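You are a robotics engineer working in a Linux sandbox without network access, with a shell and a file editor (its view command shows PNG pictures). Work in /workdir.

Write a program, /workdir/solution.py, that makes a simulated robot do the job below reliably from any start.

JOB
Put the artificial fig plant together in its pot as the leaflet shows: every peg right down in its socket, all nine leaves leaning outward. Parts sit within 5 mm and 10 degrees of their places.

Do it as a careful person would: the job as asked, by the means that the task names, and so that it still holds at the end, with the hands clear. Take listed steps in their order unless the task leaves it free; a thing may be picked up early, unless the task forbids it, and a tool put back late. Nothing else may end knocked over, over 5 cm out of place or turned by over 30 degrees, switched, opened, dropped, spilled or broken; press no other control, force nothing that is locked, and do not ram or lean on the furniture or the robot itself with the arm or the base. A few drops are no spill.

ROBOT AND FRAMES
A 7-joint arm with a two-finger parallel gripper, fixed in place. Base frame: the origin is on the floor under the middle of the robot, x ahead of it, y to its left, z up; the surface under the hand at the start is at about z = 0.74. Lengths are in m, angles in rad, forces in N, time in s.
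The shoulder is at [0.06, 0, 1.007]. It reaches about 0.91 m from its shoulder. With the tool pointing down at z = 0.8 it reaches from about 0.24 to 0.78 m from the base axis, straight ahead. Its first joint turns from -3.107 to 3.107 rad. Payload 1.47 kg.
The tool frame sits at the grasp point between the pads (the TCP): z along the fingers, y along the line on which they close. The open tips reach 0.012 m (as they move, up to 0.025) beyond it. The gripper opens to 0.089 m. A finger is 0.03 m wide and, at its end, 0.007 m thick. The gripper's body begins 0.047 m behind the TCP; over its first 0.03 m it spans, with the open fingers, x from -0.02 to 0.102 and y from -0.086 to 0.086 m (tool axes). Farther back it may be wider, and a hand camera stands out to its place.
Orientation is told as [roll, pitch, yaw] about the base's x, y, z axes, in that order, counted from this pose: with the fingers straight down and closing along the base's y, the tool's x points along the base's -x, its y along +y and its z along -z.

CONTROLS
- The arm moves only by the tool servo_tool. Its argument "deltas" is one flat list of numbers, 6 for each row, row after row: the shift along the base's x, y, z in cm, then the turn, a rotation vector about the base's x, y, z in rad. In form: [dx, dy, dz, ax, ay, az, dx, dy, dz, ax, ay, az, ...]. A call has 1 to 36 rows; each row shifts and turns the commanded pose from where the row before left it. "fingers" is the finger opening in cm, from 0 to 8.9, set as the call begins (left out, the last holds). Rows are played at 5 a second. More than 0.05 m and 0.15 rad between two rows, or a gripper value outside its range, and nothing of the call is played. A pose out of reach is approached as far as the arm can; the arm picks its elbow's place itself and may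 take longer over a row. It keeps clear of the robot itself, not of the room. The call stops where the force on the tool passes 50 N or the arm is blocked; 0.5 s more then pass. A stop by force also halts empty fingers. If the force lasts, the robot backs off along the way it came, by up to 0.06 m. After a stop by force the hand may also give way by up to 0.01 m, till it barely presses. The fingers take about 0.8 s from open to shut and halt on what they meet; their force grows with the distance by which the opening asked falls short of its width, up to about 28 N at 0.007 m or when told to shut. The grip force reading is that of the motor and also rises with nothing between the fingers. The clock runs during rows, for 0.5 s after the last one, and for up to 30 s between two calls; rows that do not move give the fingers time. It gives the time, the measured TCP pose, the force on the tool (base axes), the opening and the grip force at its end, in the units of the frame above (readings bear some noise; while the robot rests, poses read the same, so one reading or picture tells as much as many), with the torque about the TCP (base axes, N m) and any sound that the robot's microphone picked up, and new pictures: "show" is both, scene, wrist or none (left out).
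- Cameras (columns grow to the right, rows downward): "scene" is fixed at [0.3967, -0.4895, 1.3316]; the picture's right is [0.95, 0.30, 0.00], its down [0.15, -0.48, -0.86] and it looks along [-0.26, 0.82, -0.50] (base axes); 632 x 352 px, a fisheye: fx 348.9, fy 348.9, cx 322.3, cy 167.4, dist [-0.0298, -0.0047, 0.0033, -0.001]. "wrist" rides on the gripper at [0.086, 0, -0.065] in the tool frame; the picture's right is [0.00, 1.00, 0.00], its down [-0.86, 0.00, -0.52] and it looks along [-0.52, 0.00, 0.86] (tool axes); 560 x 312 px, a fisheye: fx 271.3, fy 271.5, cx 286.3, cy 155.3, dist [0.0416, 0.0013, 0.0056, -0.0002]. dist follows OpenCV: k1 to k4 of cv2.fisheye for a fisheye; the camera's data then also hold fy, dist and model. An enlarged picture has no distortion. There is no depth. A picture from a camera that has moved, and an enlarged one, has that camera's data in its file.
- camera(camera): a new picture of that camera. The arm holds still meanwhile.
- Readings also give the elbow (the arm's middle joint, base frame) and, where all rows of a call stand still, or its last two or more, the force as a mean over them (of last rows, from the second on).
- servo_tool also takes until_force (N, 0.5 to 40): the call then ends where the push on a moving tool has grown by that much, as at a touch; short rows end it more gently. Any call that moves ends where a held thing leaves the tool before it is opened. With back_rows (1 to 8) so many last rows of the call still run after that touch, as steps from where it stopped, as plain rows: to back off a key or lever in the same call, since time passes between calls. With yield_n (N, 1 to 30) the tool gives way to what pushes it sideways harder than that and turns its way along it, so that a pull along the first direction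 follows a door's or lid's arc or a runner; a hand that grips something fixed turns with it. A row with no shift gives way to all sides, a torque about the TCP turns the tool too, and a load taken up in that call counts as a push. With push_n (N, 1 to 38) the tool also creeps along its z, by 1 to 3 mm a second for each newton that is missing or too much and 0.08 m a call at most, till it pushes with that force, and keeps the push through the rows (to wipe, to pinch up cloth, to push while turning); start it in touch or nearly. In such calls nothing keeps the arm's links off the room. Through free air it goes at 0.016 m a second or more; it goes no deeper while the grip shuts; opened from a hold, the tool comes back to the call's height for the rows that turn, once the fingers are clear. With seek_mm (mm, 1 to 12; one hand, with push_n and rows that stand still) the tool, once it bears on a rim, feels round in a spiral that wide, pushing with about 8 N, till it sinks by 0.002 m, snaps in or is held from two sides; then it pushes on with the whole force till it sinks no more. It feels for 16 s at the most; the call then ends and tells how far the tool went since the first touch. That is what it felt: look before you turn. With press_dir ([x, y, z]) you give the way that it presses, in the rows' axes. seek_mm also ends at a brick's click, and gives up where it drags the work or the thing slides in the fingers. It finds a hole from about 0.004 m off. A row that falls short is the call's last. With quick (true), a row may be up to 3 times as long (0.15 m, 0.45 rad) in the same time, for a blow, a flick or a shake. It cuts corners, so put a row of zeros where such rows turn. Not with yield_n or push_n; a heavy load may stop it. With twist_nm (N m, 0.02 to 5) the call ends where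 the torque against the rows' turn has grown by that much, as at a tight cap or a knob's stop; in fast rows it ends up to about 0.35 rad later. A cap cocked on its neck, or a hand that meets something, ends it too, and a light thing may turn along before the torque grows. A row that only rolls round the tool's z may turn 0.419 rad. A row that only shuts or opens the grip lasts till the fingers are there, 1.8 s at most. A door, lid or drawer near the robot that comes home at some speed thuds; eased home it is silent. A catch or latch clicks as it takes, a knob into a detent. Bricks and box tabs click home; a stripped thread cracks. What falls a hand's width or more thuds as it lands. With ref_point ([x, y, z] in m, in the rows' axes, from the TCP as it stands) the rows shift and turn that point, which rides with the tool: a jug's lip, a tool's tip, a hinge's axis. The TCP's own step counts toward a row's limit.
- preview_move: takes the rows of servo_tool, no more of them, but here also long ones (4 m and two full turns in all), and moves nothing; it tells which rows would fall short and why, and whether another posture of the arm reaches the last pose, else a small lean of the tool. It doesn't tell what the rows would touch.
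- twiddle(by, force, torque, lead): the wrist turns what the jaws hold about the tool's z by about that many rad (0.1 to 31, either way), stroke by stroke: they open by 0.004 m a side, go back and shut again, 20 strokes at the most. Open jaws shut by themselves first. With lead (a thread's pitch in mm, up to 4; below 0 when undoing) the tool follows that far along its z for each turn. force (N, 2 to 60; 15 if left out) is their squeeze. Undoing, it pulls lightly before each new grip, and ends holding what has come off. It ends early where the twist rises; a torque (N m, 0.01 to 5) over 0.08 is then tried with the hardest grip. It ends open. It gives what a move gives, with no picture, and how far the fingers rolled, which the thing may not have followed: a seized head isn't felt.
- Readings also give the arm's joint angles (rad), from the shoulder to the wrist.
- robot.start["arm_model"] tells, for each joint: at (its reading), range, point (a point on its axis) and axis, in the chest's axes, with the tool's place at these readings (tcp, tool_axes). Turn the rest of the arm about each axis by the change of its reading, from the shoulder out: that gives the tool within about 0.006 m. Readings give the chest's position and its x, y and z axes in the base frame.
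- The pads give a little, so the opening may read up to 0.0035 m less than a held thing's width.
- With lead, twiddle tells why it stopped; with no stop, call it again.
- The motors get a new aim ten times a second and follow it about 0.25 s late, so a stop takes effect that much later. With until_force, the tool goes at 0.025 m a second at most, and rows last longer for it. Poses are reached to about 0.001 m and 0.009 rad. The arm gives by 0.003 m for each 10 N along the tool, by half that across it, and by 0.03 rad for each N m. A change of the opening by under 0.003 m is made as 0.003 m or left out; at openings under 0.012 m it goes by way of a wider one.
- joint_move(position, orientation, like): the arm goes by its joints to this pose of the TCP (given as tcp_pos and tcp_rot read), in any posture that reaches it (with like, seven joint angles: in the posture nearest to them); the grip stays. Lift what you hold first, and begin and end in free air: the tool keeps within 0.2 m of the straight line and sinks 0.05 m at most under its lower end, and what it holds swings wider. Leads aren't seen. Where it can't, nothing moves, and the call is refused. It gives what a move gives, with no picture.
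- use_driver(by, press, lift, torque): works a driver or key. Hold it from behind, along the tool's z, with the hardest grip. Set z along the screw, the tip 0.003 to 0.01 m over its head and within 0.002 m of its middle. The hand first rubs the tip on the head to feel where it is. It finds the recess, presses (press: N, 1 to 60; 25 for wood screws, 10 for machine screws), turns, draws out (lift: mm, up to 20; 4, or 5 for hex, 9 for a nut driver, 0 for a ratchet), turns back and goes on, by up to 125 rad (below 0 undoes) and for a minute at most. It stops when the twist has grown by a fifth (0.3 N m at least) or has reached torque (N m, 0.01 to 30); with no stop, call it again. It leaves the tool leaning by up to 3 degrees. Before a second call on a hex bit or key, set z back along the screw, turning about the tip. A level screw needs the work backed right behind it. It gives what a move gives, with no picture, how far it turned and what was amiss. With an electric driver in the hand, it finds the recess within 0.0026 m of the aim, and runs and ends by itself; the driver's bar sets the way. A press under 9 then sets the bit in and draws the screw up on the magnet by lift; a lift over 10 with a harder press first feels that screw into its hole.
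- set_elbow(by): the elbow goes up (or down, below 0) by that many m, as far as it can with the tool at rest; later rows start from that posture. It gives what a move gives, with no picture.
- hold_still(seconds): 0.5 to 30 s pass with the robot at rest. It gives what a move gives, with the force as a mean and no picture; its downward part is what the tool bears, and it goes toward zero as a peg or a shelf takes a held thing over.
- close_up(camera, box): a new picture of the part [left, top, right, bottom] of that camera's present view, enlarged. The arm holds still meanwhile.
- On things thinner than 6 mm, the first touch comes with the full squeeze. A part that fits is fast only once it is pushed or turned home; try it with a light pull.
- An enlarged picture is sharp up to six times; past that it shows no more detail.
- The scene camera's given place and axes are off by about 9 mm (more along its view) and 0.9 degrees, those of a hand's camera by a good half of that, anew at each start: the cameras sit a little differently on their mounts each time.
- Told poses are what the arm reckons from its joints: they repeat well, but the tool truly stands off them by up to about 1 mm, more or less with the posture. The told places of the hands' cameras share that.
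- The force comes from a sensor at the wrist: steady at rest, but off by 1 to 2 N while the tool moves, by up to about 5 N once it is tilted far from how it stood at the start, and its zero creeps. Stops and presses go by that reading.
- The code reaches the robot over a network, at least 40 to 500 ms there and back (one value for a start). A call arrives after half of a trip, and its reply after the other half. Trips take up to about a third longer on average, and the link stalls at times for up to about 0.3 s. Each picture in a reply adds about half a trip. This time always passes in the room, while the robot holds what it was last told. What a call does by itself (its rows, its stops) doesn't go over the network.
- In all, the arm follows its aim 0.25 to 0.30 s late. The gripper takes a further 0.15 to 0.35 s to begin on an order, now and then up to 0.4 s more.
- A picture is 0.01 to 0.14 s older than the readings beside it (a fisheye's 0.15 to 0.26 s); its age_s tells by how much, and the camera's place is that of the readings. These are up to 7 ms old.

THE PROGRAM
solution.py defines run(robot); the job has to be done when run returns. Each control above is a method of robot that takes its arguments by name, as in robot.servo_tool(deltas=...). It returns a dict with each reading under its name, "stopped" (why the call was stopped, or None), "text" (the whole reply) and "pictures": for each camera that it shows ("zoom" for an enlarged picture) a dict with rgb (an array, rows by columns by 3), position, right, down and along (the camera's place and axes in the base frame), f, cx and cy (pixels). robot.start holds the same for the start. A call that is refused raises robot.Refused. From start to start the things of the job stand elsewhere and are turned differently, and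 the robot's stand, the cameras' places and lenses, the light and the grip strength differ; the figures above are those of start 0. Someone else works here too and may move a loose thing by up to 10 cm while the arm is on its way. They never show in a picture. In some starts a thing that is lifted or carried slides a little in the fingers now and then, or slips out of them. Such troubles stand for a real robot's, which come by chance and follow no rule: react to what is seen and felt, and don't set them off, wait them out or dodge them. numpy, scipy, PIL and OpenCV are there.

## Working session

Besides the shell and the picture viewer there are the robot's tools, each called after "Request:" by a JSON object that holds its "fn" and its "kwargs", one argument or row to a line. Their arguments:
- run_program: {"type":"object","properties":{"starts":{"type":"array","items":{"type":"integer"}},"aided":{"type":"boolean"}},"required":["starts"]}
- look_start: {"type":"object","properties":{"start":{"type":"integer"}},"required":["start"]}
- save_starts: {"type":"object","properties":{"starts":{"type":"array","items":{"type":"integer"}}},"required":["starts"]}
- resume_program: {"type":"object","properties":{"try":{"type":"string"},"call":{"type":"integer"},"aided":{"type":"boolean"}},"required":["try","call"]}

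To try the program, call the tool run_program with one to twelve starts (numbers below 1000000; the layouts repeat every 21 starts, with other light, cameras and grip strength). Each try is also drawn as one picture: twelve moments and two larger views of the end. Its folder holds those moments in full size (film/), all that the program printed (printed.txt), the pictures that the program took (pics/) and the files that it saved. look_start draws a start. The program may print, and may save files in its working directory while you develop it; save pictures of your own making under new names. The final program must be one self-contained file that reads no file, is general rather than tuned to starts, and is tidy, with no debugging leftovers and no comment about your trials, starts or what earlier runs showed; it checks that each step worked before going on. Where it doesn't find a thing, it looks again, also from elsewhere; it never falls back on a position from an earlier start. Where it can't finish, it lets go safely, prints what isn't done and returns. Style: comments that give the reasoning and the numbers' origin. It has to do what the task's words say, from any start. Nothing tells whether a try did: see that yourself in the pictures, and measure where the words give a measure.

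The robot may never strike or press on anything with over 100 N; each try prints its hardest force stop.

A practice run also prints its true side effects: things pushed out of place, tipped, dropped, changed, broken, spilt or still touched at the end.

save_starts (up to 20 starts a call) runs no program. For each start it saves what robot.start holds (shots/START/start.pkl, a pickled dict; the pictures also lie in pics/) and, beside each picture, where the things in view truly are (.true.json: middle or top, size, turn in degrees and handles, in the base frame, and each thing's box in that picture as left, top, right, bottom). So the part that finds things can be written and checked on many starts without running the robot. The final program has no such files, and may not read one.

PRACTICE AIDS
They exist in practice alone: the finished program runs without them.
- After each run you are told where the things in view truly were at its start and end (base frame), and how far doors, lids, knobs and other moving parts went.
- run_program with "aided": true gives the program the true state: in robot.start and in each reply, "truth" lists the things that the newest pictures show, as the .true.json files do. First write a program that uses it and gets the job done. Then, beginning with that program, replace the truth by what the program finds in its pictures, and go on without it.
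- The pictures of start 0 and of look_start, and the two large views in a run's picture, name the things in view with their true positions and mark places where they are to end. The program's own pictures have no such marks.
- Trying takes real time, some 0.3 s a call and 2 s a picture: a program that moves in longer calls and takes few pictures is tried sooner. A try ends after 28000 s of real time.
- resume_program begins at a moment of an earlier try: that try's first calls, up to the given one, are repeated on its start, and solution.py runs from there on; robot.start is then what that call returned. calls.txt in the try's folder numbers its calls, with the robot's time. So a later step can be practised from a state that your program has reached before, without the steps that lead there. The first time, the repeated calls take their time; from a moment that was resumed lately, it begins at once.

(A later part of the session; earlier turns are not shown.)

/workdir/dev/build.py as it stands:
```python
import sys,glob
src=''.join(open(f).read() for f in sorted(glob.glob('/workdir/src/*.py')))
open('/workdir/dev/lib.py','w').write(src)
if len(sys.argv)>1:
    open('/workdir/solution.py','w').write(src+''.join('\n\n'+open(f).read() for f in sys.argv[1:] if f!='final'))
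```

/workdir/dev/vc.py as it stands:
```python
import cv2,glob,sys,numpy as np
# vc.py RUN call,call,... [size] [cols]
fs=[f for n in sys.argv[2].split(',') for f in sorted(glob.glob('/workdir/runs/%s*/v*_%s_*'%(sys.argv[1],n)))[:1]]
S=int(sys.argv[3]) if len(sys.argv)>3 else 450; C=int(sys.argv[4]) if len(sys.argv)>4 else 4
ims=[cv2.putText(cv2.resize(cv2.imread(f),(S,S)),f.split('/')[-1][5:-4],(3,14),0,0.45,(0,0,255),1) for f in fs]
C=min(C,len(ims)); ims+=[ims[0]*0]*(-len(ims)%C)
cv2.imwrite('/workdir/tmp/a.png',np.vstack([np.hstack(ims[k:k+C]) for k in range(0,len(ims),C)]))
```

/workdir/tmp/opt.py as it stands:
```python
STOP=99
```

```bash
cd /workdir; sed -n 335,375p src/a_geom.py; cat src/e_find.py
```

```text
    return (low + high) / 2, (high - low) / 2 - boxes[:, 6:7] * (1, 0, 1), boxes[:, 6], boxes[:, 7]


def hand_gap(X, opening, most):
    """How far the nearest of some points (tool axes) is from the hand and its margins, up to `most`."""
    x, y, z = X.T
    keep = (z < 0.026 + most) & (np.abs(y) < 0.095 + most) & (np.abs(x - 0.026) < 0.09 + most)
    middle, half, rounding, margin = hand_boxes(opening)
    x, y, z = (np.abs(np.float32(v) - np.float32(middle[:, k, None])) - np.float32(half[:, k, None])
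               for k, v in enumerate((x[keep], np.abs(y[keep]), z[keep])))
    near = np.nonzero(np.maximum(np.maximum(x, y), z) < np.float32(most + rounding + margin)[:, None])
    x, y, z = x[near], y[near], z[near]
    d = np.hypot(np.maximum(x, 0), np.maximum(z, 0)) + np.minimum(np.maximum(x, z), 0) - rounding[near[0]]
    d = np.hypot(np.maximum(d, 0), np.maximum(y, 0)) + np.minimum(np.maximum(d, y), 0)
    return np.min(d - margin[near[0]], initial=most)


def hand_bottom(T, opening):
    """The height of the lowest point of the hand and its margins, for one pose of the tool or many."""
    middle, half, rounding, margin = hand_boxes(opening)
    x, y, z = (T[..., 2, k, None] for k in range(3))
    low = middle[:, 0] * x + middle[:, 2] * z - half[:, 0] * abs(x) - half[:, 2] * abs(z) \
        - (middle[:, 1] + half[:, 1]) * abs(y) - rounding * np.hypot(x, z) - margin
    return T[..., 2, 3] + low.min(-1)


FINGER = finger_shape()


class Thing:
    """Something in the room: its kind, its size (0 to 2, where there are three), its mesh and its pose."""
    BUILD = dict(pot=pot_shape, gravel=gravel_shape, trunk=trunk_shape, leaf=leaf_shape, bud=bud_shape,
                 holder=holder_shape, leaflet=leaflet_shape)
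    shapes = {}

    def __init__(self, kind, size=None, T=None):
        if (kind, size) not in self.shapes:
            self.shapes[kind, size] = self.BUILD[kind](*(() if size is None else (size,)))
        self.kind, self.size, self.T = kind, size, T
        self.parked = 0  # how often it has been set aside
        self.base = self.seat = None  # the thing that takes its peg, and its place in that thing's axes


# ---------------------------------------------------------------- finding things
# Each picture is sorted into colour classes, and the pictures are cast back into a grid over the table. A thing
# shows there as a patch of its own shape; its mesh is slid over the grid, and the best places are then checked
# against the edges in the pictures.

COLOUR = dict(leaf='green', bud='green', trunk='brown', gravel='black', pot='pale', holder='wood', leaflet='pale')
LYING = (41, 52, 62)  # degrees by which the three leaves lean when they rest on peg and blade; from their meshes


def bluish(rgb):
    """The table top is the only blue thing of any size."""
    r, g, b = np.moveaxis(rgb.astype(float), -1, 0)
    return (b > 1.08 * r) & (g < 1.05 * b) & (b > 40)


def classes(view, white):
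    """How well each pixel fits each class, from 0 to 1. Colours count relative to the table's (`white`), which
    takes out the camera's cast; the bounds lie half way between the values measured on the things."""
    r, g, b = np.moveaxis(np.log((cv2.GaussianBlur(view.rgb.astype(np.float32), (0, 0), 0.8) + 2) / white), -1, 0)
    warm, green, bright = r - b, g - (r + b) / 2, np.float32((r + g + b) / 3)
    spot = cv2.morphologyEx(bright, cv2.MORPH_BLACKHAT, cv2.getStructuringElement(cv2.MORPH_ELLIPSE, (15, 15)))

    def over(value, bound, soft):
        return np.clip((value - bound) / (2 * soft) + 0.5, 0, 1)

    leafy, woody = over(green, 0.2, 0.08), over(warm, 0.55, 0.1)
    grey = over(warm, 0.17, 0.07) * (1 - woody) * (1 - leafy)
    return dict(green=leafy, table=1 - over(warm, 0.17, 0.07), wood=woody * (1 - leafy),
                brown=over(warm, 0.45, 0.1) * (1 - leafy) * over(-bright, 0.5, 0.35),
                black=grey * over(-bright, 0.75, 0.15), pale=grey * over(bright, -0.65, 0.15),
                hole=cv2.dilate(over(spot, 0.6, 0.25), np.ones((3, 3))) * (1 - leafy))


class Grid:
    """For each cell over a stretch of table and each class, the share of the views that see that class there.
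    The pixels of the fingers and of things already known do not count."""

    def __init__(self, views, white, names, known, low, high, cell, table):
        self.low, self.cell, self.table = np.asarray(low, float), cell, table
        self.count = nx, ny, nz = np.ceil((high - self.low) / cell).astype(int)
        ground = self.low[:2] + cell * np.stack(np.meshgrid(np.arange(nx), np.arange(ny)), -1)
        sums = np.zeros((nz, ny, nx, len(names) + 1), np.float32)
        for view in views:
            eye, found = view.T[:3, 3], classes(view, white)
            image = np.stack([found[name] for name in names] + [np.ones(view.rgb.shape[:2])], -1).astype(np.float32)
            image[view.handed() | view.covered(known)] = 0
            u = view.project(np.dstack([ground, np.full((ny, nx), table)])).astype(np.float32)
            near = (1 / (((ground - eye[:2]) ** 2).sum(2) + (eye[2] - table) ** 2)).astype(np.float32)
            flat = cv2.remap(image, u[..., 0], u[..., 1], cv2.INTER_LINEAR) * near[..., None] ** 1.5
            cx, cy = (eye[:2] - self.low[:2]) / cell
            for k, z in enumerate(self.low[2] + cell * np.arange(nz)):
                s = (eye[2] - z) / (eye[2] - table)  # a higher layer is the table's picture shrunk towards the eye
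                if s > 0.15:
                    sums[k] += cv2.warpAffine(flat, np.array([[s, 0, cx - s * cx], [0, s, cy - s * cy]]), (nx, ny))
        # A view from 0.4 m weighs 16. The 6 keeps what only one view shows from counting in full.
        self.share = {name: sums[..., k] / (sums[..., -1] + 6) for k, name in enumerate(names)}

    def places(self, cells):
        """The x and y of cells given as rows and columns."""
        return self.low[:2] + self.cell * np.asarray(cells)[:, ::-1]

    def score(self, poses, name, points, weights):
        X = (points @ poses[:, :3, :3].transpose(0, 2, 1) + poses[:, None, :3, 3] - self.low) / self.cell
        return ndimage.map_coordinates(self.share[name], X.T[::-1], order=1).T @ weights


def attitudes(thing):
    """The ways in which a thing may rest: its tilt, and heights (mm) of its lowest point above the table."""
    if thing.kind == 'leaf':  # in a holder; on peg and blade, maybe across a rail; on its back
        tilts = [LYING[thing.size] + d for d in (-14, 0, 14)] + [-140, -122]
        return [(turn(y=DROOP), [RAIL - LEAF_PEG])] + [
            (turn(x=roll * DEG) @ turn(y=tilt * DEG), [0, 12, RAIL]) for tilt in tilts for roll in (-22, 0, 22)]
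    if thing.kind == 'trunk':  # on its peg; on two cups with peg or top; on its top
        between_cups = turn(z=-(CUP_BEARING[thing.size] + 60) * DEG)
        return [(turn(y=tilt * DEG) @ between_cups, [0, 6, RAIL]) for tilt in (0, 65, 85, 128, 180)]
    if thing.kind == 'bud':
        return [(np.eye(4), [0, RAIL - BUD_PEG]), (turn(y=88 * DEG), [0, 8, RAIL])]
    return [(np.eye(4), [0, 8, RAIL] if thing.kind == 'gravel' else [0])]


def stencil(thing, tilt, gap, count):
    """A class, with points (in the thing's axes) that should show it and points `gap` beside them that should
    not. The first weigh 1 in all and the others -1."""
    name, dense = COLOUR[thing.kind], apply(tilt, thing.shape.cloud(gap / 2))
    if thing.kind == 'leaflet':  # it hides what is behind it, so only its footprint stands out
        dense = dense * (1, 1, 0)
    if thing.kind == 'trunk' and lean(tilt) < 0.1:  # a trunk hardly shows against a holder, but its sockets do
        name, gap, dense = 'hole', 1.3 * gap, apply(tilt, np.array([S[:3, 3] for S in cups(thing.size) + top(thing.size)[:1]]))
    random = np.random.default_rng(0)
    inside = dense[random.permutation(len(dense))[:count]]
    beside = (dense[:, None] + np.c_[circle(gap, 6), np.zeros(6)]).reshape(-1, 3)
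    squeeze = (1, 1, 0.4)  # the views are from above, so they tell heights less well
    beside = thinned(beside[cKDTree(dense * squeeze).query(beside * squeeze)[0] > 0.7 * gap], gap / 2)
    beside = beside[random.permutation(len(beside))[:count]]
    return (name, apply(inv(tilt), np.r_[inside, beside]),
            np.r_[np.full(len(inside), 1 / len(inside)), np.full(len(beside), -1 / len(beside))])


def guesses(grid, thing):
    """Poses at which a thing's shape shows in a grid, as things with a score."""
    gap, (nx, ny, _) = 1.8 * grid.cell, grid.count
    whole = dict(pot=1, gravel=1).get(thing.kind, 360)
    turns = np.arange(0, whole, 15 if thing.kind in ('leaf', 'bud') else 7.5) * DEG
    found = []
    for tilt, heights in attitudes(thing):
        name, points, weights = stencil(thing, tilt, gap, 70)
        share, stride = grid.share[name], 1 if name == 'hole' else 2
        cells = np.argwhere(ndimage.maximum_filter(share.max(0), 3)[::stride, ::stride] > 0.4) * stride
        centred = tilt @ pose(p=-points[weights > 0].mean(0))
        floor = grid.table - apply(centred, thing.shape.corners)[:, 2].min()
        tries = [shift(z=floor + height * MM) @ turn(z=a) @ centred for height in heights for a in turns]
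        steps = [np.round((apply(T, points) - UP * grid.low[2]) / grid.cell).astype(int) @ (1, nx, nx * ny) for T in tries]
        scores = np.array([share.take((cells @ (nx, 1))[:, None] + step, mode='clip') @ weights for step in steps])
        for k, i in zip(*np.unravel_index(np.argsort(-scores, axis=None)[:400], scores.shape)):
            if scores[k, i] > 0.12:
                found.append((scores[k, i], shift(*grid.places(cells[i:i + 1])[0]) @ tries[k], tilt))
    kept, middles = [], np.zeros((0, 3))
    for score, T, tilt in sorted(found, key=lambda f: -f[0]):  # the best four unlike ones in each neighbourhood
        guess = thing.at(T)
        near = np.flatnonzero(norm(middles - guess.middle) < 5 * gap)
        if len(kept) < 48 and len(near) < 4 and not any(alike(guess, kept[k], 2.5 * gap) for k in near):
            guess.tilt = tilt
            kept, middles = kept + [guess], np.r_[middles, [guess.middle]]
    random = np.random.default_rng(0)
    for guess in kept:  # each is shaken into place by ever smaller random steps
        marks = stencil(thing, guess.tilt, gap, 160)
        free = np.array([1, 1, 1, 1, 1, 1] if lean(guess.tilt) > 0.1 else [1, 1, 0.3, 0, 0, 1])
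        for size in np.geomspace(1, 0.15, 14):
            steps = random.normal(size=(24, 6)) * free * size * grid.cell
            steps[0] = 0
            poses = np.tile(guess.T, (len(steps), 1, 1))
            R = Rotation.from_rotvec(steps[:, 3:] * 1.5 / thing.shape.radius).as_matrix()
            poses[:, :3, :3] = R @ guess.T[:3, :3]
            poses[:, :3, 3] = guess.middle + steps[:, :3] + R @ (guess.T[:3, 3] - guess.middle)
            scores = grid.score(poses, *marks)
            guess.T, guess.score = poses[scores.argmax()], scores.max()
    return kept


def alike(a, b, within):
    """Whether two things are of one kind and lie in nearly the same way, allowing for their symmetry."""
    if a.name != b.name or norm(a.middle - b.middle) > within:
        return False
    order = dict(trunk=3, pot=24, gravel=24, bud=24).get(a.kind, 1)
    R = a.T[:3, :3].T @ b.T[:3, :3]
    spin = wrap(order * np.arctan2(R[1, 0] - R[0, 1], R[0, 0] + R[1, 1])) / order
    return np.hypot(np.arccos(np.clip(R[2, 2], -1, 1)), spin) * a.shape.radius < within


def shared(a, b, within):
    """The share of a's surface that lies near b's."""
    if norm(a.middle - b.middle) > a.shape.radius + b.shape.radius:
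        return 0.0
    return (cKDTree(b.cloud(7 * MM)).query(a.cloud(7 * MM))[0] < within).mean()


def in_sight(thing, view, mask):
    """The share of a thing that a view shows outside a mask."""
    X = thing.cloud(max(7 * MM, thing.shape.radius / 10))
    u = view.project(X)
    u = u[view.shows(u)].astype(int)
    return (~mask[u[:, 1], u[:, 0]]).sum() / len(X)


def best_views(thing, views, count):
    """The views that show most of a thing, and largest."""
    worth = np.array([in_sight(thing, view, view.handed()) / norm(thing.middle - view.T[:3, 3]) for view in views])
    return [views[k] for k in np.argsort(-worth)[:count] if worth[k] > 0.3 * worth.max()]


def settle(thing, views, others, reach, **how):
    """Fits a loose thing that may be about `reach` from where it is thought to be."""
    d = reach / 2 / MM
    a = min(d * MM / thing.shape.radius * 1.5 / DEG, 8)
    level = thing.kind not in ('leaf', 'trunk', 'bud', 'gravel')
    tip = 0.2 if level else min(a, 2) if lean(thing.T) < 0.1 else a
    return fit(thing, views, others, [d, d, min(d, 2) if level else d, tip, tip, a], reach, **how)


def recognise(grid, views, wanted, known, enough):
    """Finds as many as it can of the wanted things (kinds and sizes, one entry for each), best first."""
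    wanted, found = list(wanted), []
    pool = [g for kind, size in dict.fromkeys(wanted) for g in guesses(grid, Thing(kind, size))]
    pool = [g for g in sorted(pool, key=lambda g: -g.score) if g.score > 0.15]
    for _ in range(len(wanted) + 6):
        pool = [g for g in pool if (g.kind, g.size) in wanted]
        if not pool:
            break
        rivals = pool[:1]
        for g in pool[1:]:
            if len(rivals) < 5 and g.score > 0.6 * pool[0].score and shared(g, pool[0], 3 * grid.cell) > 0.4:
                if not any(alike(g, r, 2 * grid.cell) for r in rivals):
                    rivals.append(g)
        pool = [g for g in pool if not any(alike(g, r, 2 * grid.cell) for r in rivals)]
        for g in rivals:
            chosen = best_views(g, views, 4)
            g.agreement = settle(g, chosen, known + found, 2 * grid.cell, starts=16, count=200) if chosen else 0
            # An outline may also fit by slipping onto a thing found before, or onto a smaller copy in front of it.
            twins = [t for t in known + found if COLOUR[t.kind] == COLOUR[g.kind] and t.kind != 'leaflet'
                     and norm(t.middle - g.middle) < 0.15]
            if twins and sum(in_sight(g, v, v.covered(twins)) - 0.3 * in_sight(g, v, v.handed()) for v in chosen) < 0:
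                g.agreement = 0
        best = max(rivals, key=lambda g: g.agreement + 0.3 * g.score)
        if best.agreement > enough:
            wanted.remove((best.kind, best.size))
            found.append(best)
            pool = [g for g in pool if shared(g, best, 3 * grid.cell) < 0.5]
    return found


class Scene:
    """The table and the things known on it."""

    def __init__(self, views, table):
        self.things, self.table = [], table
        pixels = np.concatenate([view.rgb[::4, ::4].reshape(-1, 3) for view in views])
        self.white = np.median(pixels[bluish(pixels)], 0).astype(np.float32) + 2
        grid = Grid(views, self.white, ['table'], [], (-1.25, -1.25, table), (1.25, 1.25, table + MM), 0.01, table)
        patches = ndimage.label(ndimage.binary_opening(grid.share['table'][0] > 0.4, iterations=2))[0]
        top = grid.places(np.argwhere(patches == np.bincount(patches.ravel())[1:].argmax() + 1))
        self.edge = cv2.convexHull(top.astype(np.float32))[:, 0].astype(float)

    def inside(self, place):
        """How far a point lies within the table's edge."""
        return cv2.pointPolygonTest(self.edge.astype(np.float32), (float(place[0]), float(place[1])), True)

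    def find(self, views, wanted, around=None):
        """Adds and returns those of the wanted things that the views show, on all the table or round a point."""
        wanted, low, high = list(wanted), self.edge.min(0) - 0.06, self.edge.max(0) + 0.06
        count = len(self.things)
        if around is not None:
            low, high = np.maximum(low, around[:2] - 0.32), np.minimum(high, around[:2] + 0.32)

        def take(grid, kinds, enough):
            for thing in recognise(grid, views, [w for w in wanted if w[0] in kinds], self.things, enough):
                wanted.remove((thing.kind, thing.size))
                self.things.append(thing)

        if any(kind in ('pot', 'holder', 'leaflet') for kind, _ in wanted):
            grid = Grid(views, self.white, ['wood', 'pale'], self.things, np.r_[low, self.table],
                        np.r_[high, self.table + 0.28], 0.01, self.table)
            on_table = np.zeros(grid.count[1::-1], np.uint8)  # the floor is wood as well
            cv2.fillConvexPoly(on_table, ((self.edge - low) / grid.cell).round().astype(np.int32), 1)
            for share in grid.share.values():
                share *= ndimage.binary_dilation(on_table, iterations=4)
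            for kind, enough in (('pot', 0.45), ('holder', 0.4), ('leaflet', 0.7)):
                take(grid, [kind], enough)
        # What is found in one round is masked in the next, which brings out what it half hid.
        for enough in (0.75, 0.62, 0.55):
            if any(kind not in ('pot', 'holder', 'leaflet') for kind, _ in wanted):
                grid = Grid(views, self.white, ['green', 'brown', 'black', 'hole'],
                            [t for t in self.things if t.kind != 'holder'], np.r_[low, self.table - 0.016],
                            np.r_[high, self.table + 0.13], 0.004, self.table)
                take(grid, ['leaf', 'bud'], enough)
                take(grid, ['gravel'], enough)
                take(grid, ['trunk'], enough - 0.12)  # brown on wood has weak edges
        return self.things[count:]

    def without(self, things):
        scene = copy.copy(self)
        scene.things = [t for t in self.things if t not in things]
        return scene

    def gone(self, thing, view):
        """Whether a fisheye picture shows that a thing is no longer where it was."""
        if in_sight(thing, view, view.handed()) < 0.6:
            return False
        trial = thing.at(thing.T)
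        agrees = settle(trial, [view], [t for t in self.things if t is not thing], 4 * MM, starts=8, count=200)
        return agrees < 0.4 and sum(t.silhouette.sum() for t in trial.traces) > 50
```

```bash
cd /workdir; cat dev/lg; cat dev/opt.py; dev/lg 021_start44 ">>|TAKE|PARK|REVIEW|SEARCH|INSERT|truth" 200 | tail -70
```

```text
#!/bin/bash
# lg RUN pattern [width]
grep -E "$2" /workdir/runs/$1*/log.txt -h | sed 's/np.float64//g; s/, /,/g; s/  */ /g; s/stopped in row \([0-9]*\): the force on the tool changed.*/STOP\1/' | cut -c1-${3:-150}
import sys,pickle,subprocess
# usage: opt.py STOP [statefile] [python edits on d]
s='STOP=%s\n'%sys.argv[1]
if len(sys.argv)>2:
    d=pickle.load(open(sys.argv[2],'rb'))
    import os; D=os.path.dirname(sys.argv[2]); d['call']=int(sys.argv[2].split('_')[-1][:-4])
    st=pickle.load(open(D+'/start0.pkl','rb')) if os.path.exists(D+'/start0.pkl') else pickle.load(open(D+'/wide.pkl','rb'))['start']
    d['start0']={k:v for k,v in st.items() if k not in('pictures','truth','text')}
    if len(sys.argv)>3: exec(sys.argv[3])
    s+='STATE=%r\n'%pickle.dumps(d)
open('tmp/opt.py','w').write(s)
subprocess.run('python dev/build.py dev/aid.py dev/trace.py tmp/opt.py',shell=True)
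 251.9 #150 truth small plastic leaf [0.349,0.34,0.751] 62
 254.4 #151 truth small plastic leaf [0.349,0.34,0.744] 61
 261.2 #154 TAKE medium leaf [ 0.624 -0.245 0.753] tilt 40 False
 278.4 #165 truth medium plastic leaf [0.604,-0.294,0.802] 40
 280.6 #166 PARK
 280.6 #167 truth medium plastic leaf [0.349,-0.491,0.789] 52
 285.6 #169 truth medium plastic leaf [0.349,-0.491,0.75] 52
 288.0 #170 truth medium plastic leaf [0.349,-0.491,0.744] 52
 294.3 #173 TAKE large leaf [0.744 0.104 0.752] tilt 40 True
 313.4 #187 truth large plastic leaf [0.686,0.078,0.789] 41
 315.7 #188 INSERT
 315.7 #189 truth large plastic leaf [0.567,-0.011,0.96] 1
 322.5 #191 truth large plastic leaf [0.568,-0.012,0.935] 1
 325.1 #193 truth large plastic leaf [0.568,-0.011,0.928] 1
 327.1 #195 truth large plastic leaf [0.568,-0.01,0.91] 1
 331.8 #197 truth large plastic leaf [0.567,-0.006,0.905] 5
 336.6 #199 >> The large leaf is in.
 336.6 #199 TAKE large leaf [0.585 0.285 0.766] tilt 3 True
 360.2 #213 truth large plastic leaf [0.639,0.269,0.842] 4
 362.5 #214 INSERT
 362.5 #215 truth large plastic leaf [0.475,-0.125,1.008] 3
 370.0 #217 truth large plastic leaf [0.474,-0.128,0.937] 3
 374.4 #219 truth large plastic leaf [0.475,-0.129,0.93] 2
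 376.4 #221 truth large plastic leaf [0.475,-0.13,0.912] 3
 381.1 #223 truth large plastic leaf [0.471,-0.131,0.908] 5
 385.9 #225 >> The large leaf is in.
 385.9 #225 TAKE large leaf [0.647 0.384 0.758] tilt 43 True
 403.1 #236 truth large plastic leaf [0.706,0.365,0.792] 43
 405.4 #237 INSERT
 405.4 #238 truth large plastic leaf [0.621,-0.146,1.014] 1
 410.8 #240 truth large plastic leaf [0.625,-0.15,0.941] 2
 415.3 #242 truth large plastic leaf [0.624,-0.148,0.932] 2
 420.9 #248 truth large plastic leaf [0.623,-0.149,0.928] 3
 423.4 #250 truth large plastic leaf [0.627,-0.159,0.926] 2
 430.1 #256 truth large plastic leaf [0.477,-0.136,0.912] 2
 430.1 #256 truth large plastic leaf [0.624,-0.149,0.936] 14
 432.9 #258 truth large plastic leaf [0.638,-0.16,0.932] 6
 440.5 #264 truth large plastic leaf [0.565,-0.008,0.908] 4
 440.5 #264 truth large plastic leaf [0.628,-0.155,0.944] 17
 442.6 #266 truth large plastic leaf [0.621,-0.148,0.953] 23
 446.7 #270 truth large plastic leaf [0.619,-0.146,0.941] 25
 452.7 #274 truth large plastic leaf [0.567,-0.003,0.902] 8
 452.7 #274 truth large plastic leaf [0.471,-0.126,0.911] 7
 455.0 #276 truth large plastic leaf [0.623,-0.14,0.952] 23
 467.3 #286 truth large plastic leaf [0.641,-0.177,0.744] 44
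 471.8 #288 >> The large leaf is in.
 471.8 #288 REVIEW
 471.8 #288 >> Setback: the pot is not to be seen.
 471.8 #288 REVIEW
 471.8 #288 >> Setback: the pot is not to be seen.
 471.8 #288 REVIEW
 471.8 #288 >> Setback: the pot is not to be seen.
 471.8 #288 REVIEW
 471.8 #288 >> Setback: the pot is not to be seen.
 471.8 #288 REVIEW
 471.8 #288 >> Setback: the pot is not to be seen.
 471.8 #288 REVIEW
 471.8 #288 >> Setback: the pot is not to be seen.
 471.8 #288 REVIEW
 471.8 #288 >> Setback: the pot is not to be seen.
 471.8 #288 REVIEW
 471.8 #288 >> Setback: the pot is not to be seen.
 471.8 #288 REVIEW
 471.8 #288 >> Setback: the pot is not to be seen.
 471.8 #288 REVIEW
 471.8 #288 >> Setback: the pot is not to be seen.
 471.8 #288 REVIEW
 471.8 #288 >> Setback: the pot is not to be seen.
 471.8 #288 REVIEW
 471.8 #288 >> Setback: the pot is not to be seen.
```

```bash
cd /workdir; cat dev/trace.py; dev/lg 021_start44 "#2(3[6-9]|[4-8][0-9]) " 210 | grep -v "@" | grep -v " fit " | head -130
```

```text
# ---- development tracing: wraps the job's steps, logs fits and saves overlays
import traceback, builtins
JOB=[None]; LOGF=open('log.txt','w'); TRUTH={}
def L(*a):
    j=JOB[0]; t=j.hand.reply.get('time',0) if j else 0
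    LOGF.write('%6.1f #%d '%(t,NCALL[0])+' '.join(str(x) for x in a)+'\n'); LOGF.flush()
_print=print
def print(*a):
    L('>>',*a)
    if not str(a[0]).endswith(' is in.'): _print('%.0f'%JOB[0].hand.reply.get('time',0),*a)
NCALL=[0]; DEEP=[0]
_fit=fit
def fit(thing,views,others,sigma,reach,pivot=None,riders=(),**how):
    T0=thing.T; a=_fit(thing,views,others,sigma,reach,pivot,riders,**how)
    if not DEEP[0]:
        P=pose(p=thing.shape.middle) if pivot is None else pivot
        if thing.kind in('leaf','trunk','bud') and pivot is None: P=pose(p=UP*np.mean(handle(thing)[:2])*MM)
        L('   fit',thing.name,'r%.1f'%(reach/MM),'a %.2f'%a,[round(float(agreement([t])),2) for t in thing.traces] if len(views)>1 and not riders else '',six(inv(T0@P)@thing.T@P))
        v=views[-1]; v.tr=getattr(v,'tr',{}); v.tr[id(thing)]=thing.traces
        if not hasattr(v,'n'): NSHOT[0]+=1; v.n='v%03d_%d_%s_%s.jpg'%(NSHOT[0],NCALL[0],PHASE[0],thing.name.replace(' ','_'))
        cv2.imwrite(v.n,overlay(v,[t for tr in v.tr.values() for t in tr])[...,::-1],[1,80])
    return a
PHASE=['']
def quiet(cls,name):
    f=getattr(cls,name)
    def g(*a,**k):
        DEEP[0]+=1
        try: return f(*a,**k)
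        finally: DEEP[0]-=1
    setattr(cls,name,g)
quiet(Scene,'find'); quiet(Scene,'gone')
def gdesc(G):
    z=-G[:3,2]; y=G[:3,1]; psi=np.degrees(np.arctan2(-y[0],y[1])); zz=turn(z=-psi*DEG)[:3,:3]@z; return 'spin %.0f pitch %.0f'%(psi,np.degrees(np.arctan2(-zz[0],zz[2])))
def traced(name):
    f=getattr(Job,name)
    def g(self,*a,**k):
        PHASE[0]=name; t0=time.process_time(); L(name.upper(),*[x.name+' '+str(x.T[:3,3].round(3))+' tilt %.0f'%(lean(x.T)/DEG) if isinstance(x,Thing) else gdesc(x.G) if isinstance(x,Grasp) else x for x in a])
        try: return f(self,*a,**k)
        finally:
            if name in('survey','search'): L('  things',*['%s %s %.0f;'%(t.name,t.middle.round(3),lean(t.T)/DEG) for t in self.things if not self.in_plant(t)],'missing',self.missing())
            if name in('survey','gauge'): L('  camera',six(self.hand.error),'table %.4f'%self.table)
            if name=='insert' and self.plant.parts: p=self.plant.parts[-1]; L('  sits',p.name,six(inv(p.seat)@p.sits),'lean %.1f'%(lean(p.T)/DEG))
            if name=='review': L('  reviewed',*['%s %s;'%(p.name,np.round(six(inv(p.seat)@p.sits),1).tolist()) for p in self.plant.parts])
            if name=='gauge' and self.plant: L('  potyaw %.1f'%((bearing(self.plant.pot.T[:3,0])/DEG-60)%120),'true',POTYAW[0]%120)
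            if name in('survey','search','gauge','insert','park','review'):
                pickle.dump(dump(self),open('state_%d.pkl'%NCALL[0],'wb'))
    setattr(Job,name,g)
_offset=Job.offset
def offset(self,reach):
    o=_offset(self,reach); L('   offset',np.round(o/MM,2).tolist(),'rot',np.round(six(inv(self.held.place)@self.held.T)[3:],1).tolist()); return o
Job.offset=offset
def dump(j):
    ix=lambda t:j.things.index(t)
    return dict(error=j.hand.error,table=j.table,white=j.scene.white,edge=j.scene.edge,things=[(t.kind,t.size,t.T,t.parked) for t in j.things],clues=j.clues,T=j.hand.T,
                doubt=j.doubt,held=j.held and (j.held.kind,j.held.size,j.grasp.G,j.bound_for_plant),plant=j.plant and (ix(j.plant.pot) if j.plant.pot in j.things else None,[(ix(p),p.seat) for p in j.plant.parts if p in j.things]))
def restore(j,d):
    j.hand.error=d['error']; j.table=d['table']; s=j.scene=Scene.__new__(Scene); s.table,s.white,s.edge=d['table'],d['white'],d['edge']; s.things=[]; j.clues=d['clues']; j.doubt=d.get('doubt',False)
    for k,z,T,n in d['things']: s.things.append(Thing(k,z,T)); s.things[-1].parked=n
    if d['plant']:
        j.plant=Plant(s.things[d['plant'][0]]); j.planner=Planner(j.hand.joints,j.table,s.edge)
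        for i,seat in d['plant'][1]: j.plant.attach(s.things[i],seat)
    if d['held']: k,z,G,b=d['held']; j.held=Thing(k,z,j.hand.T@inv(G)); j.grasp=j.gripped=Grasp(j.held,G); j.bound_for_plant=b
for n in ('survey','search','gauge','take','pinch','insert','park','let_go','lower','review','find_pot'): traced(n)
class Spy:
    def __init__(s,r):
        s.r=r; s.start=r.start; s.Refused=r.Refused
        if STATE:
            d=pickle.loads(STATE); s.now=r.servo_tool(deltas=[0]*6,show='wrist'); s.start=dict(d['start0'],pictures=s.now['pictures'],width=s.now['width']); NCALL[0]=d['call']+1
    def __getattr__(s,n):
        f=getattr(s.r,n)
        def g(**k):
            rep=f(**k); NCALL[0]+=1
            if n in('servo_tool','joint_move'):
                L('  ',n[:5],len(k.get('deltas',()))//6,{a:round(b,2) for a,b in k.items() if a in('fingers','until_force')},'p',rep['tcp_pos'],'F',rep['wrist_force'],'w',rep['width'],rep['stopped'] or '',rep.get('sound') or '')
            if n=='servo_tool':
                CMD[0]=None if rep['stopped'] or CMD[0] is None else CMD[0]+np.reshape(k['deltas'],(-1,6))[:,:3].sum(0)/100
            if n=='joint_move': CMD[0]=None
            if n in('camera','close_up'):
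                pic=next(iter(rep['pictures'].values())); R=np.array([pic['right'],pic['down'],pic['along']]).T; p=(pose(R,pic['position'])@inv(MOUNT))[:3,3]
                if CMD[0] is None: CMD[0]=p; L('    @ reset')
                else: L('    @',np.round((p-CMD[0])/MM,2).tolist(),'aim',np.round((p-JOB[0].hand.T[:3,3])/MM,2).tolist())
            if n=='camera' and SAVE_WIDE: cv2.imwrite('w%04d.jpg'%NCALL[0],np.asarray(rep['pictures']['wrist']['rgb'])[::-1,::-1,::-1])
            if n=='camera': WIDE.append((NCALL[0],rep['pictures']['wrist'],JOB[0].hand.opening))
            for t in rep.get('truth') or []:
                if 'pot' in t['name']: POTYAW[0]=t['yaw']
                LAST[t.get('id',t['name'])]=t
                old=TRUTH.setdefault(t['name'],[]); c=np.array(t['centre'])
                if not any(norm(c-o)<0.004 for o in old): old.append(c); L('      truth',t['name'],t['centre'],t.get('tilt'))
            return rep
        return g
CMD=[None]; POTYAW=[0]; LAST={}; SAVE_WIDE=False; WIDE=[]; STATE=None; STOP=99
_Job=Job; _run=run
class Job(_Job):
    def __init__(self,robot):
        JOB[0]=self; _Job.__init__(self,robot)
        if STATE: self.hand.reply=robot.now; restore(self,pickle.loads(STATE))
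    def advance(self):
        if 14-len(self.lacking)>=STOP: raise KeyboardInterrupt
        _Job.advance(self)
def run(robot):
    t0=time.process_time(); spy=Spy(robot); pickle.dump({k:v for k,v in spy.start.items() if k not in('pictures','truth','text')},open('start0.pkl','wb'))
    try: _run(spy)
    except KeyboardInterrupt: pass
    except Exception: L(traceback.format_exc()); _print(traceback.format_exc()[-900:])
    _print('lacking',len(JOB[0].lacking),'cpu %.0f'%(time.process_time()-t0))
    pickle.dump(dict(wide=WIDE,start=robot.start,error=JOB[0].hand.error),open('wide.pkl','wb'))
 403.1 #236 servo 8 {} p [0.656,0.3805,0.8316] F [-0.3,0.2,-0.2] w 0.0123 
 403.1 #236 truth large plastic leaf [0.706,0.365,0.792] 43
 405.4 #237 INSERT
 405.4 #238 servo 22 {} p [0.5696,-0.1071,1.0064] F [-0.3,0.4,-0.1] w 0.0123 
 405.4 #238 truth large plastic leaf [0.621,-0.146,1.014] 1
 410.8 #239 offset [-1.2,0.25,100.03] rot [-0.1,0.7,-0.4]
 410.8 #240 servo 13 {'until_force': 10} p [0.5729,-0.1115,0.9312] F [-0.2,0.0,-0.2] w 0.0123 
 410.8 #240 truth large plastic leaf [0.625,-0.15,0.941] 2
 415.3 #241 offset [1.72,-0.19,25.19] rot [-0.1,-0.4,0.2]
 415.3 #241 LOWER (0,0,0)
 415.3 #242 servo 5 {'until_force': 10} p [0.5722,-0.1102,0.9237] F [-0.1,0.1,0.0] w 0.0123 
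 415.3 #242 truth large plastic leaf [0.624,-0.148,0.932] 2
 417.3 #243 offset [-0.33,0.59,17.3] rot [0.2,0.2,0.5]
 417.3 #244 servo 4 {'until_force': 10} p [0.572,-0.1107,0.9235] F [-0.2,-0.1,0.1] w 0.0123 
 419.1 #245 offset [0.0,-0.36,17.13] rot [-0.3,0.1,0.3]
 419.1 #246 servo 4 {'until_force': 10} p [0.572,-0.1105,0.9235] F [-0.2,0.0,-0.2] w 0.0123 
 420.9 #247 offset [-0.09,0.18,17.18] rot [0.3,-0.1,0.2]
 420.9 #248 servo 21 {'until_force': 5} p [0.5725,-0.1108,0.9183] F [0.7,-0.6,1.0] w 0.0123 STOP8
 420.9 #248 truth large plastic leaf [0.623,-0.149,0.928] 3
 423.4 #249 offset [2.26,-0.08,12.86] rot [-0.3,-4.8,4.9]
 423.4 #249 LOWER (0,0,0)
 423.4 #250 servo 6 {'until_force': 10} p [0.5787,-0.1153,0.9212] F [-0.1,0.1,-0.1] w 0.0123 
 423.4 #250 truth large plastic leaf [0.627,-0.159,0.926] 2
 425.6 #251 offset [-9.04,0.72,15.78] rot [0.4,13.1,-5.1]
 425.6 #252 servo 8 {'until_force': 10} p [0.5784,-0.1151,0.9224] F [-0.4,0.0,-0.4] w 0.0123 
 428.2 #253 offset [3.61,-0.09,18.23] rot [-1.6,0.5,-2.8]
 428.2 #254 servo 5 {'until_force': 10} p [0.5736,-0.1142,0.9209] F [-0.2,0.1,-0.5] w 0.0123 
 430.1 #255 offset [-0.01,-0.62,17.22] rot [-0.0,-0.2,0.4]
 430.1 #256 servo 21 {'until_force': 5} p [0.5742,-0.1147,0.9151] F [-0.4,0.2,0.1] w 0.0123 STOP9
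 430.1 #256 truth large plastic leaf [0.477,-0.136,0.912] 2
 430.1 #256 truth large plastic leaf [0.624,-0.149,0.936] 14
 432.9 #257 offset [-2.78,0.01,12.86] rot [1.0,-4.1,1.7]
 432.9 #257 LOWER (0,0,4)
 432.9 #258 servo 8 {'until_force': 10} p [0.5878,-0.1231,0.9193] F [-0.2,0.0,0.0] w 0.0123 
 432.9 #258 truth large plastic leaf [0.638,-0.16,0.932] 6
 435.4 #259 offset [10.64,0.74,12.62] rot [0.4,9.6,1.2]
 435.4 #260 servo 7 {'until_force': 10} p [0.5758,-0.1147,0.9231] F [-0.1,0.0,-0.6] w 0.0123 
 437.8 #261 offset [0.27,-0.15,17.37] rot [-0.1,3.7,-0.4]
 437.8 #262 servo 21 {'until_force': 5} p [0.5766,-0.1152,0.9174] F [0.4,-0.5,1.6] w 0.0123 STOP9
 440.5 #263 offset [-2.72,0.51,13.77] rot [1.4,2.0,1.0]
 440.5 #263 LOWER (1.2,0,-4)
 440.5 #264 servo 6 {'until_force': 10} p [0.582,-0.1188,0.9193] F [-0.1,0.0,-0.3] w 0.0123 
 440.5 #264 truth large plastic leaf [0.565,-0.008,0.908] 4
 440.5 #264 truth large plastic leaf [0.628,-0.155,0.944] 17
 442.6 #265 offset [4.45,0.88,12.76] rot [0.4,1.4,-1.2]
 442.6 #266 servo 6 {'until_force': 10} p [0.576,-0.1147,0.923] F [-0.5,0.3,-0.3] w 0.0123 
 442.6 #266 truth large plastic leaf [0.621,-0.148,0.953] 23
 444.8 #267 offset [2.02,1.23,17.7] rot [1.6,-2.2,1.8]
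 444.8 #268 servo 5 {'until_force': 10} p [0.5745,-0.1133,0.9225] F [-0.2,0.3,-0.3] w 0.0123 
 446.7 #269 offset [1.38,-0.21,17.55] rot [-0.5,-4.4,-0.6]
 446.7 #270 servo 21 {'until_force': 5} p [0.5752,-0.1126,0.9089] F [-0.2,-0.5,0.8] w 0.0123 STOP15
 446.7 #270 truth large plastic leaf [0.619,-0.146,0.941] 25
 450.6 #271 offset [1.46,-0.81,3.21] rot [1.7,-3.4,-0.5]
 450.6 #272 servo 10 {'until_force': 8} p [0.5756,-0.112,0.9082] F [-0.2,0.2,1.9] w 0.0123 STOP6
 452.7 #273 offset [0.92,-0.14,1.85] rot [2.5,-2.2,0.6]
 452.7 #274 servo 9 {'until_force': 14} p [0.5766,-0.111,0.9083] F [-1.1,-1.3,3.4] w 0.0123 STOP7
 452.7 #274 truth large plastic leaf [0.567,-0.003,0.902] 8
 452.7 #274 truth large plastic leaf [0.471,-0.126,0.911] 7
 455.0 #275 offset [1.41,-0.51,2.27] rot [2.1,-2.8,0.0]
 455.0 #275 LOWER (-1.2,0,0)
 455.0 #276 servo 7 {'until_force': 10} p [0.5773,-0.1066,0.9228] F [-0.2,0.1,-0.3] w 0.0123 
 455.0 #276 truth large plastic leaf [0.623,-0.14,0.952] 23
 457.3 #277 offset [-2.34,2.61,17.41] rot [-1.5,-0.6,0.6]
 457.3 #278 servo 4 {'until_force': 10} p [0.5766,-0.1106,0.9229] F [-0.2,0.1,-0.2] w 0.0123 
 459.0 #279 offset [-0.56,0.01,17.23] rot [-0.2,-0.7,-0.4]
 459.0 #280 servo 4 {'until_force': 10} p [0.5765,-0.1106,0.9236] F [-0.4,0.2,-0.3] w 0.0123 
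 460.8 #281 offset [-1.45,0.0,17.93] rot [0.0,0.3,0.3]
 460.8 #282 servo 21 {'until_force': 5} p [0.5771,-0.1112,0.9069] F [-0.5,0.7,1.5] w 0.0123 STOP18
 465.3 #283 offset [-1.69,0.09,1.06] rot [1.4,0.5,-0.1]
 465.3 #284 servo 8 {'until_force': 8} p [0.5775,-0.1114,0.9067] F [-0.3,0.8,2.7] w 0.0123 STOP6
 467.3 #285 offset [-1.56,-0.34,0.82] rot [2.1,0.4,1.0]
 467.3 #285 LET_GO 0.0173
 467.3 #286 servo 1 {'fingers': 1.73} p [0.5768,-0.1115,0.9072] F [0.1,0.9,3.4] w 0.0167 
 467.3 #286 truth large plastic leaf [0.641,-0.177,0.744] 44
 468.9 #287 servo 11 {} p [0.5481,-0.0862,0.9289] F [-0.5,0.1,-0.3] w 0.0167 
 471.8 #288 sits large leaf [-1.47,-0.88,0.81,2.11,0.35,1.0] lean 7.1
 471.8 #288 >> The large leaf is in.
 471.8 #288 REVIEW
 471.8 #288 FIND_POT
 471.8 #288 reviewed gravel bed [0.3,-0.7,1.0,0.2,0.3,0.0]; long trunk [0.5,-0.8,0.6,-3.6,-0.6,-0.1]; large leaf [0.0,0.2,0.4,-0.9,3.4,0.1]; large leaf [0.0,-0.2,0.3,1.2,3.5,-0.1]; large leaf [-1.5,-0.9,0.8,2.1
 471.8 #288 >> Setback: the pot is not to be seen.
 471.8 #288 REVIEW
 471.8 #288 FIND_POT
 471.8 #288 reviewed gravel bed [0.3,-0.7,1.0,0.2,0.3,0.0]; long trunk [0.5,-0.8,0.6,-3.6,-0.6,-0.1]; large leaf [0.0,0.2,0.4,-0.9,3.4,0.1]; large leaf [0.0,-0.2,0.3,1.2,3.5,-0.1]; large leaf [-1.5,-0.9,0.8,2.1
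 471.8 #288 >> Setback: the pot is not to be seen.
 471.8 #288 REVIEW
 471.8 #288 FIND_POT
 471.8 #288 reviewed gravel bed [0.3,-0.7,1.0,0.2,0.3,0.0]; long trunk [0.5,-0.8,0.6,-3.6,-0.6,-0.1]; large leaf [0.0,0.2,0.4,-0.9,3.4,0.1]; large leaf [0.0,-0.2,0.3,1.2,3.5,-0.1]; large leaf [-1.5,-0.9,0.8,2.1
 471.8 #288 >> Setback: the pot is not to be seen.
 471.8 #288 REVIEW
 471.8 #288 FIND_POT
 471.8 #288 reviewed gravel bed [0.3,-0.7,1.0,0.2,0.3,0.0]; long trunk [0.5,-0.8,0.6,-3.6,-0.6,-0.1]; large leaf [0.0,0.2,0.4,-0.9,3.4,0.1]; large leaf [0.0,-0.2,0.3,1.2,3.5,-0.1]; large leaf [-1.5,-0.9,0.8,2.1
 471.8 #288 >> Setback: the pot is not to be seen.
 471.8 #288 REVIEW
 471.8 #288 FIND_POT
 471.8 #288 reviewed gravel bed [0.3,-0.7,1.0,0.2,0.3,0.0]; long trunk [0.5,-0.8,0.6,-3.6,-0.6,-0.1]; large leaf [0.0,0.2,0.4,-0.9,3.4,0.1]; large leaf [0.0,-0.2,0.3,1.2,3.5,-0.1]; large leaf [-1.5,-0.9,0.8,2.1
 471.8 #288 >> Setback: the pot is not to be seen.
 471.8 #288 REVIEW
 471.8 #288 FIND_POT
 471.8 #288 reviewed gravel bed [0.3,-0.7,1.0,0.2,0.3,0.0]; long trunk [0.5,-0.8,0.6,-3.6,-0.6,-0.1]; large leaf [0.0,0.2,0.4,-0.9,3.4,0.1]; large leaf [0.0,-0.2,0.3,1.2,3.5,-0.1]; large leaf [-1.5,-0.9,0.8,2.1
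 471.8 #288 >> Setback: the pot is not to be seen.
 471.8 #288 REVIEW
 471.8 #288 FIND_POT
 471.8 #288 reviewed gravel bed [0.3,-0.7,1.0,0.2,0.3,0.0]; long trunk [0.5,-0.8,0.6,-3.6,-0.6,-0.1]; large leaf [0.0,0.2,0.4,-0.9,3.4,0.1]; large leaf [0.0,-0.2,0.3,1.2,3.5,-0.1]; large leaf [-1.5,-0.9,0.8,2.1
 471.8 #288 >> Setback: the pot is not to be seen.
 471.8 #288 REVIEW
 471.8 #288 FIND_POT
 471.8 #288 reviewed gravel bed [0.3,-0.7,1.0,0.2,0.3,0.0]; long trunk [0.5,-0.8,0.6,-3.6,-0.6,-0.1]; large leaf [0.0,0.2,0.4,-0.9,3.4,0.1]; large leaf [0.0,-0.2,0.3,1.2,3.5,-0.1]; large leaf [-1.5,-0.9,0.8,2.1
 471.8 #288 >> Setback: the pot is not to be seen.
 471.8 #288 REVIEW
 471.8 #288 FIND_POT
 471.8 #288 reviewed gravel bed [0.3,-0.7,1.0,0.2,0.3,0.0]; long trunk [0.5,-0.8,0.6,-3.6,-0.6,-0.1]; large leaf [0.0,0.2,0.4,-0.9,3.4,0.1]; large leaf [0.0,-0.2,0.3,1.2,3.5,-0.1]; large leaf [-1.5,-0.9,0.8,2.1
 471.8 #288 >> Setback: the pot is not to be seen.
 471.8 #288 REVIEW
 471.8 #288 FIND_POT
 471.8 #288 reviewed gravel bed [0.3,-0.7,1.0,0.2,0.3,0.0]; long trunk [0.5,-0.8,0.6,-3.6,-0.6,-0.1]; large leaf [0.0,0.2,0.4,-0.9,3.4,0.1]; large leaf [0.0,-0.2,0.3,1.2,3.5,-0.1]; large leaf [-1.5,-0.9,0.8,2.1
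 471.8 #288 >> Setback: the pot is not to be seen.
 471.8 #288 REVIEW
 471.8 #288 FIND_POT
 471.8 #288 reviewed gravel bed [0.3,-0.7,1.0,0.2,0.3,0.0]; long trunk [0.5,-0.8,0.6,-3.6,-0.6,-0.1]; large leaf [0.0,0.2,0.4,-0.9,3.4,0.1]; large leaf [0.0,-0.2,0.3,1.2,3.5,-0.1]; large leaf [-1.5,-0.9,0.8,2.1
 471.8 #288 >> Setback: the pot is not to be seen.
 471.8 #288 REVIEW
 471.8 #288 FIND_POT
 471.8 #288 reviewed gravel bed [0.3,-0.7,1.0,0.2,0.3,0.0]; long trunk [0.5,-0.8,0.6,-3.6,-0.6,-0.1]; large leaf [0.0,0.2,0.4,-0.9,3.4,0.1]; large leaf [0.0,-0.2,0.3,1.2,3.5,-0.1]; large leaf [-1.5,-0.9,0.8,2.1
 471.8 #288 >> Setback: the pot is not to be seen.
```

```bash
cd /workdir; dev/lg 021_start44 "#2(3[6-9]|[4-6][0-9]) .*( fit |offset|LOWER)" 160 | head -70; python dev/vc.py 021_start44 247,249,251,255,257,259,265,271,285 420 3
```

```text
 405.4 #237 fit large leaf r2.0 a 0.99 [0.11,0.0,-0.01,0.02,-0.32,0.16]
 410.8 #239 fit long trunk r5.0 a 0.97 [0.38,-1.23,-0.05,-0.14,0.07,0.01]
 410.8 #239 fit large leaf r2.0 a 0.65 [0.16,-0.01,0.0,0.54,0.14,-0.05]
 410.8 #239 fit large leaf r8.0 a 0.64 [0.17,-0.01,0.12,0.84,0.13,-0.12]
 410.8 #239 offset [-1.2,0.25,100.03] rot [-0.1,0.7,-0.4]
 415.3 #241 fit long trunk r3.0 a 0.94 [0.23,0.36,-0.01,-0.05,-0.29,-0.11]
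 415.3 #241 fit large leaf r2.0 a 0.76 [0.12,-0.07,-0.0,0.46,-0.16,0.22]
 415.3 #241 fit large leaf r8.0 a 0.73 [0.21,0.01,0.99,4.96,-1.65,-0.02]
 415.3 #241 offset [1.72,-0.19,25.19] rot [-0.1,-0.4,0.2]
 415.3 #241 LOWER (0,0,0)
 417.3 #243 fit long trunk r1.5 a 0.97 [-0.21,0.05,0.1,0.0,0.05,-0.11]
 417.3 #243 fit large leaf r2.0 a 0.69 [0.14,-0.07,0.0,0.23,-0.2,0.29]
 417.3 #243 fit large leaf r8.0 a 0.73 [0.18,-0.05,0.68,0.83,-1.07,0.16]
 417.3 #243 offset [-0.33,0.59,17.3] rot [0.2,0.2,0.5]
 419.1 #245 fit long trunk r1.5 a 0.95 [0.2,0.11,-0.06,-0.07,-0.03,-0.08]
 419.1 #245 fit large leaf r2.0 a 0.66 [0.16,-0.04,0.0,-0.08,-0.13,0.19]
 419.1 #245 fit large leaf r8.0 a 0.70 [0.22,0.07,1.49,-6.86,-1.51,0.96]
 419.1 #245 offset [0.0,-0.36,17.13] rot [-0.3,0.1,0.3]
 420.9 #247 fit long trunk r1.5 a 0.96 [-0.07,-0.18,0.08,0.11,-0.01,0.28]
 420.9 #247 fit large leaf r2.0 a 0.65 [0.15,-0.04,0.0,-0.31,-0.1,0.16]
 420.9 #247 fit large leaf r8.0 a 0.59 [2.41,0.01,0.51,-1.98,-16.88,0.12]
 420.9 #247 offset [-0.09,0.18,17.18] rot [0.3,-0.1,0.2]
 423.4 #249 fit long trunk r3.0 a 0.95 [-0.73,0.06,0.23,0.81,0.85,0.0]
 423.4 #249 fit large leaf r2.0 a 0.42 [0.12,-0.05,0.0,-0.1,-0.41,0.08]
 423.4 #249 fit large leaf r8.0 a 0.53 [0.09,-0.12,0.61,-5.11,-3.37,-0.89]
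 423.4 #249 offset [2.26,-0.08,12.86] rot [-0.3,-4.8,4.9]
 423.4 #249 LOWER (0,0,0)
 425.6 #251 fit long trunk r1.5 a 0.92 [0.81,0.05,-0.61,0.59,-0.31,0.11]
 425.6 #251 fit large leaf r2.0 a 0.44 [0.71,0.23,-0.0,0.33,-0.25,-0.43]
 425.6 #251 fit large leaf r8.0 a 0.62 [2.6,0.15,-0.73,4.95,13.46,0.34]
 425.6 #251 offset [-9.04,0.72,15.78] rot [0.4,13.1,-5.1]
 428.2 #253 fit long trunk r1.5 a 0.96 [0.23,-0.2,0.17,0.15,-0.12,-0.03]
 428.2 #253 fit large leaf r2.0 a 0.57 [-0.16,0.02,0.0,0.96,0.19,-0.42]
 428.2 #253 fit large leaf r8.0 a 0.68 [-0.72,-0.0,4.12,2.3,0.46,-1.61]
 428.2 #253 offset [3.61,-0.09,18.23] rot [-1.6,0.5,-2.8]
 430.1 #255 fit long trunk r1.5 a 0.94 [0.01,0.03,-0.03,-0.05,-0.03,0.02]
 430.1 #255 fit large leaf r2.0 a 0.64 [0.04,-0.06,0.01,-0.26,0.0,-0.0]
 430.1 #255 fit large leaf r8.0 a 0.61 [-0.01,0.03,1.43,-1.31,-1.04,1.46]
 430.1 #255 offset [-0.01,-0.62,17.22] rot [-0.0,-0.2,0.4]
 432.9 #257 fit long trunk r3.0 a 0.95 [0.97,-0.72,0.4,2.92,1.54,-0.14]
 432.9 #257 fit large leaf r2.0 a 0.57 [0.14,0.1,-0.0,-1.42,-0.84,1.32]
 432.9 #257 fit large leaf r8.0 a 0.56 [0.17,0.06,0.18,-1.48,-0.87,1.35]
 432.9 #257 offset [-2.78,0.01,12.86] rot [1.0,-4.1,1.7]
 432.9 #257 LOWER (0,0,4)
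 435.4 #259 fit long trunk r1.5 a 0.47 [-0.95,0.28,0.02,-1.52,-0.2,-0.38]
 435.4 #259 fit long trunk r6.0 a 0.86 [-1.22,0.73,-0.36,-4.27,-2.38,0.1]
 435.4 #259 fit large leaf r2.0 a 0.32 [0.36,-0.36,-0.01,-0.13,-1.42,0.05]
 435.4 #259 fit large leaf r8.0 a 0.59 [1.53,-0.03,6.25,-1.41,0.48,0.18]
 435.4 #259 offset [10.64,0.74,12.62] rot [0.4,9.6,1.2]
 437.8 #261 fit long trunk r1.5 a 0.95 [0.31,0.15,0.27,0.01,-0.03,-0.2]
 437.8 #261 fit large leaf r2.0 a 0.62 [0.15,0.05,0.01,0.9,-0.22,0.08]
 437.8 #261 fit large leaf r8.0 a 0.68 [0.06,0.06,2.7,1.4,-0.69,0.03]
 437.8 #261 offset [0.27,-0.15,17.37] rot [-0.1,3.7,-0.4]
 440.5 #263 fit long trunk r3.0 a 0.93 [0.31,-0.3,-0.43,2.9,1.78,0.12]
 440.5 #263 fit large leaf r2.0 a 0.57 [0.42,0.01,-0.0,0.56,-0.2,-0.2]
 440.5 #263 fit large leaf r8.0 a 0.70 [0.37,0.17,0.08,-0.54,1.95,1.56]
 440.5 #263 offset [-2.72,0.51,13.77] rot [1.4,2.0,1.0]
 440.5 #263 LOWER (1.2,0,-4)
 442.6 #265 fit long trunk r1.5 a 0.91 [-0.37,0.35,0.38,-2.77,-2.36,-0.01]
 442.6 #265 fit large leaf r2.0 a 0.47 [0.6,0.2,0.0,2.64,-0.15,-1.34]
 442.6 #265 fit large leaf r8.0 a 0.71 [1.92,0.24,1.79,1.21,1.19,0.89]
 442.6 #265 offset [4.45,0.88,12.76] rot [0.4,1.4,-1.2]
 444.8 #267 fit long trunk r1.5 a 0.94 [0.02,-0.15,-0.0,0.14,0.08,-0.04]
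 444.8 #267 fit large leaf r2.0 a 0.65 [0.25,0.05,0.0,0.48,0.15,0.15]
 444.8 #267 fit large leaf r8.0 a 0.90 [0.03,0.08,1.65,-1.48,2.25,1.8]
 444.8 #267 offset [2.02,1.23,17.7] rot [1.6,-2.2,1.8]
 446.7 #269 fit long trunk r1.5 a 0.94 [-0.14,0.12,0.09,0.05,0.09,-0.04]
 446.7 #269 fit large leaf r2.0 a 0.81 [0.06,-0.04,-0.01,0.43,-0.38,-0.75]
 446.7 #269 offset [1.38,-0.21,17.55] rot [-0.5,-4.4,-0.6]
```

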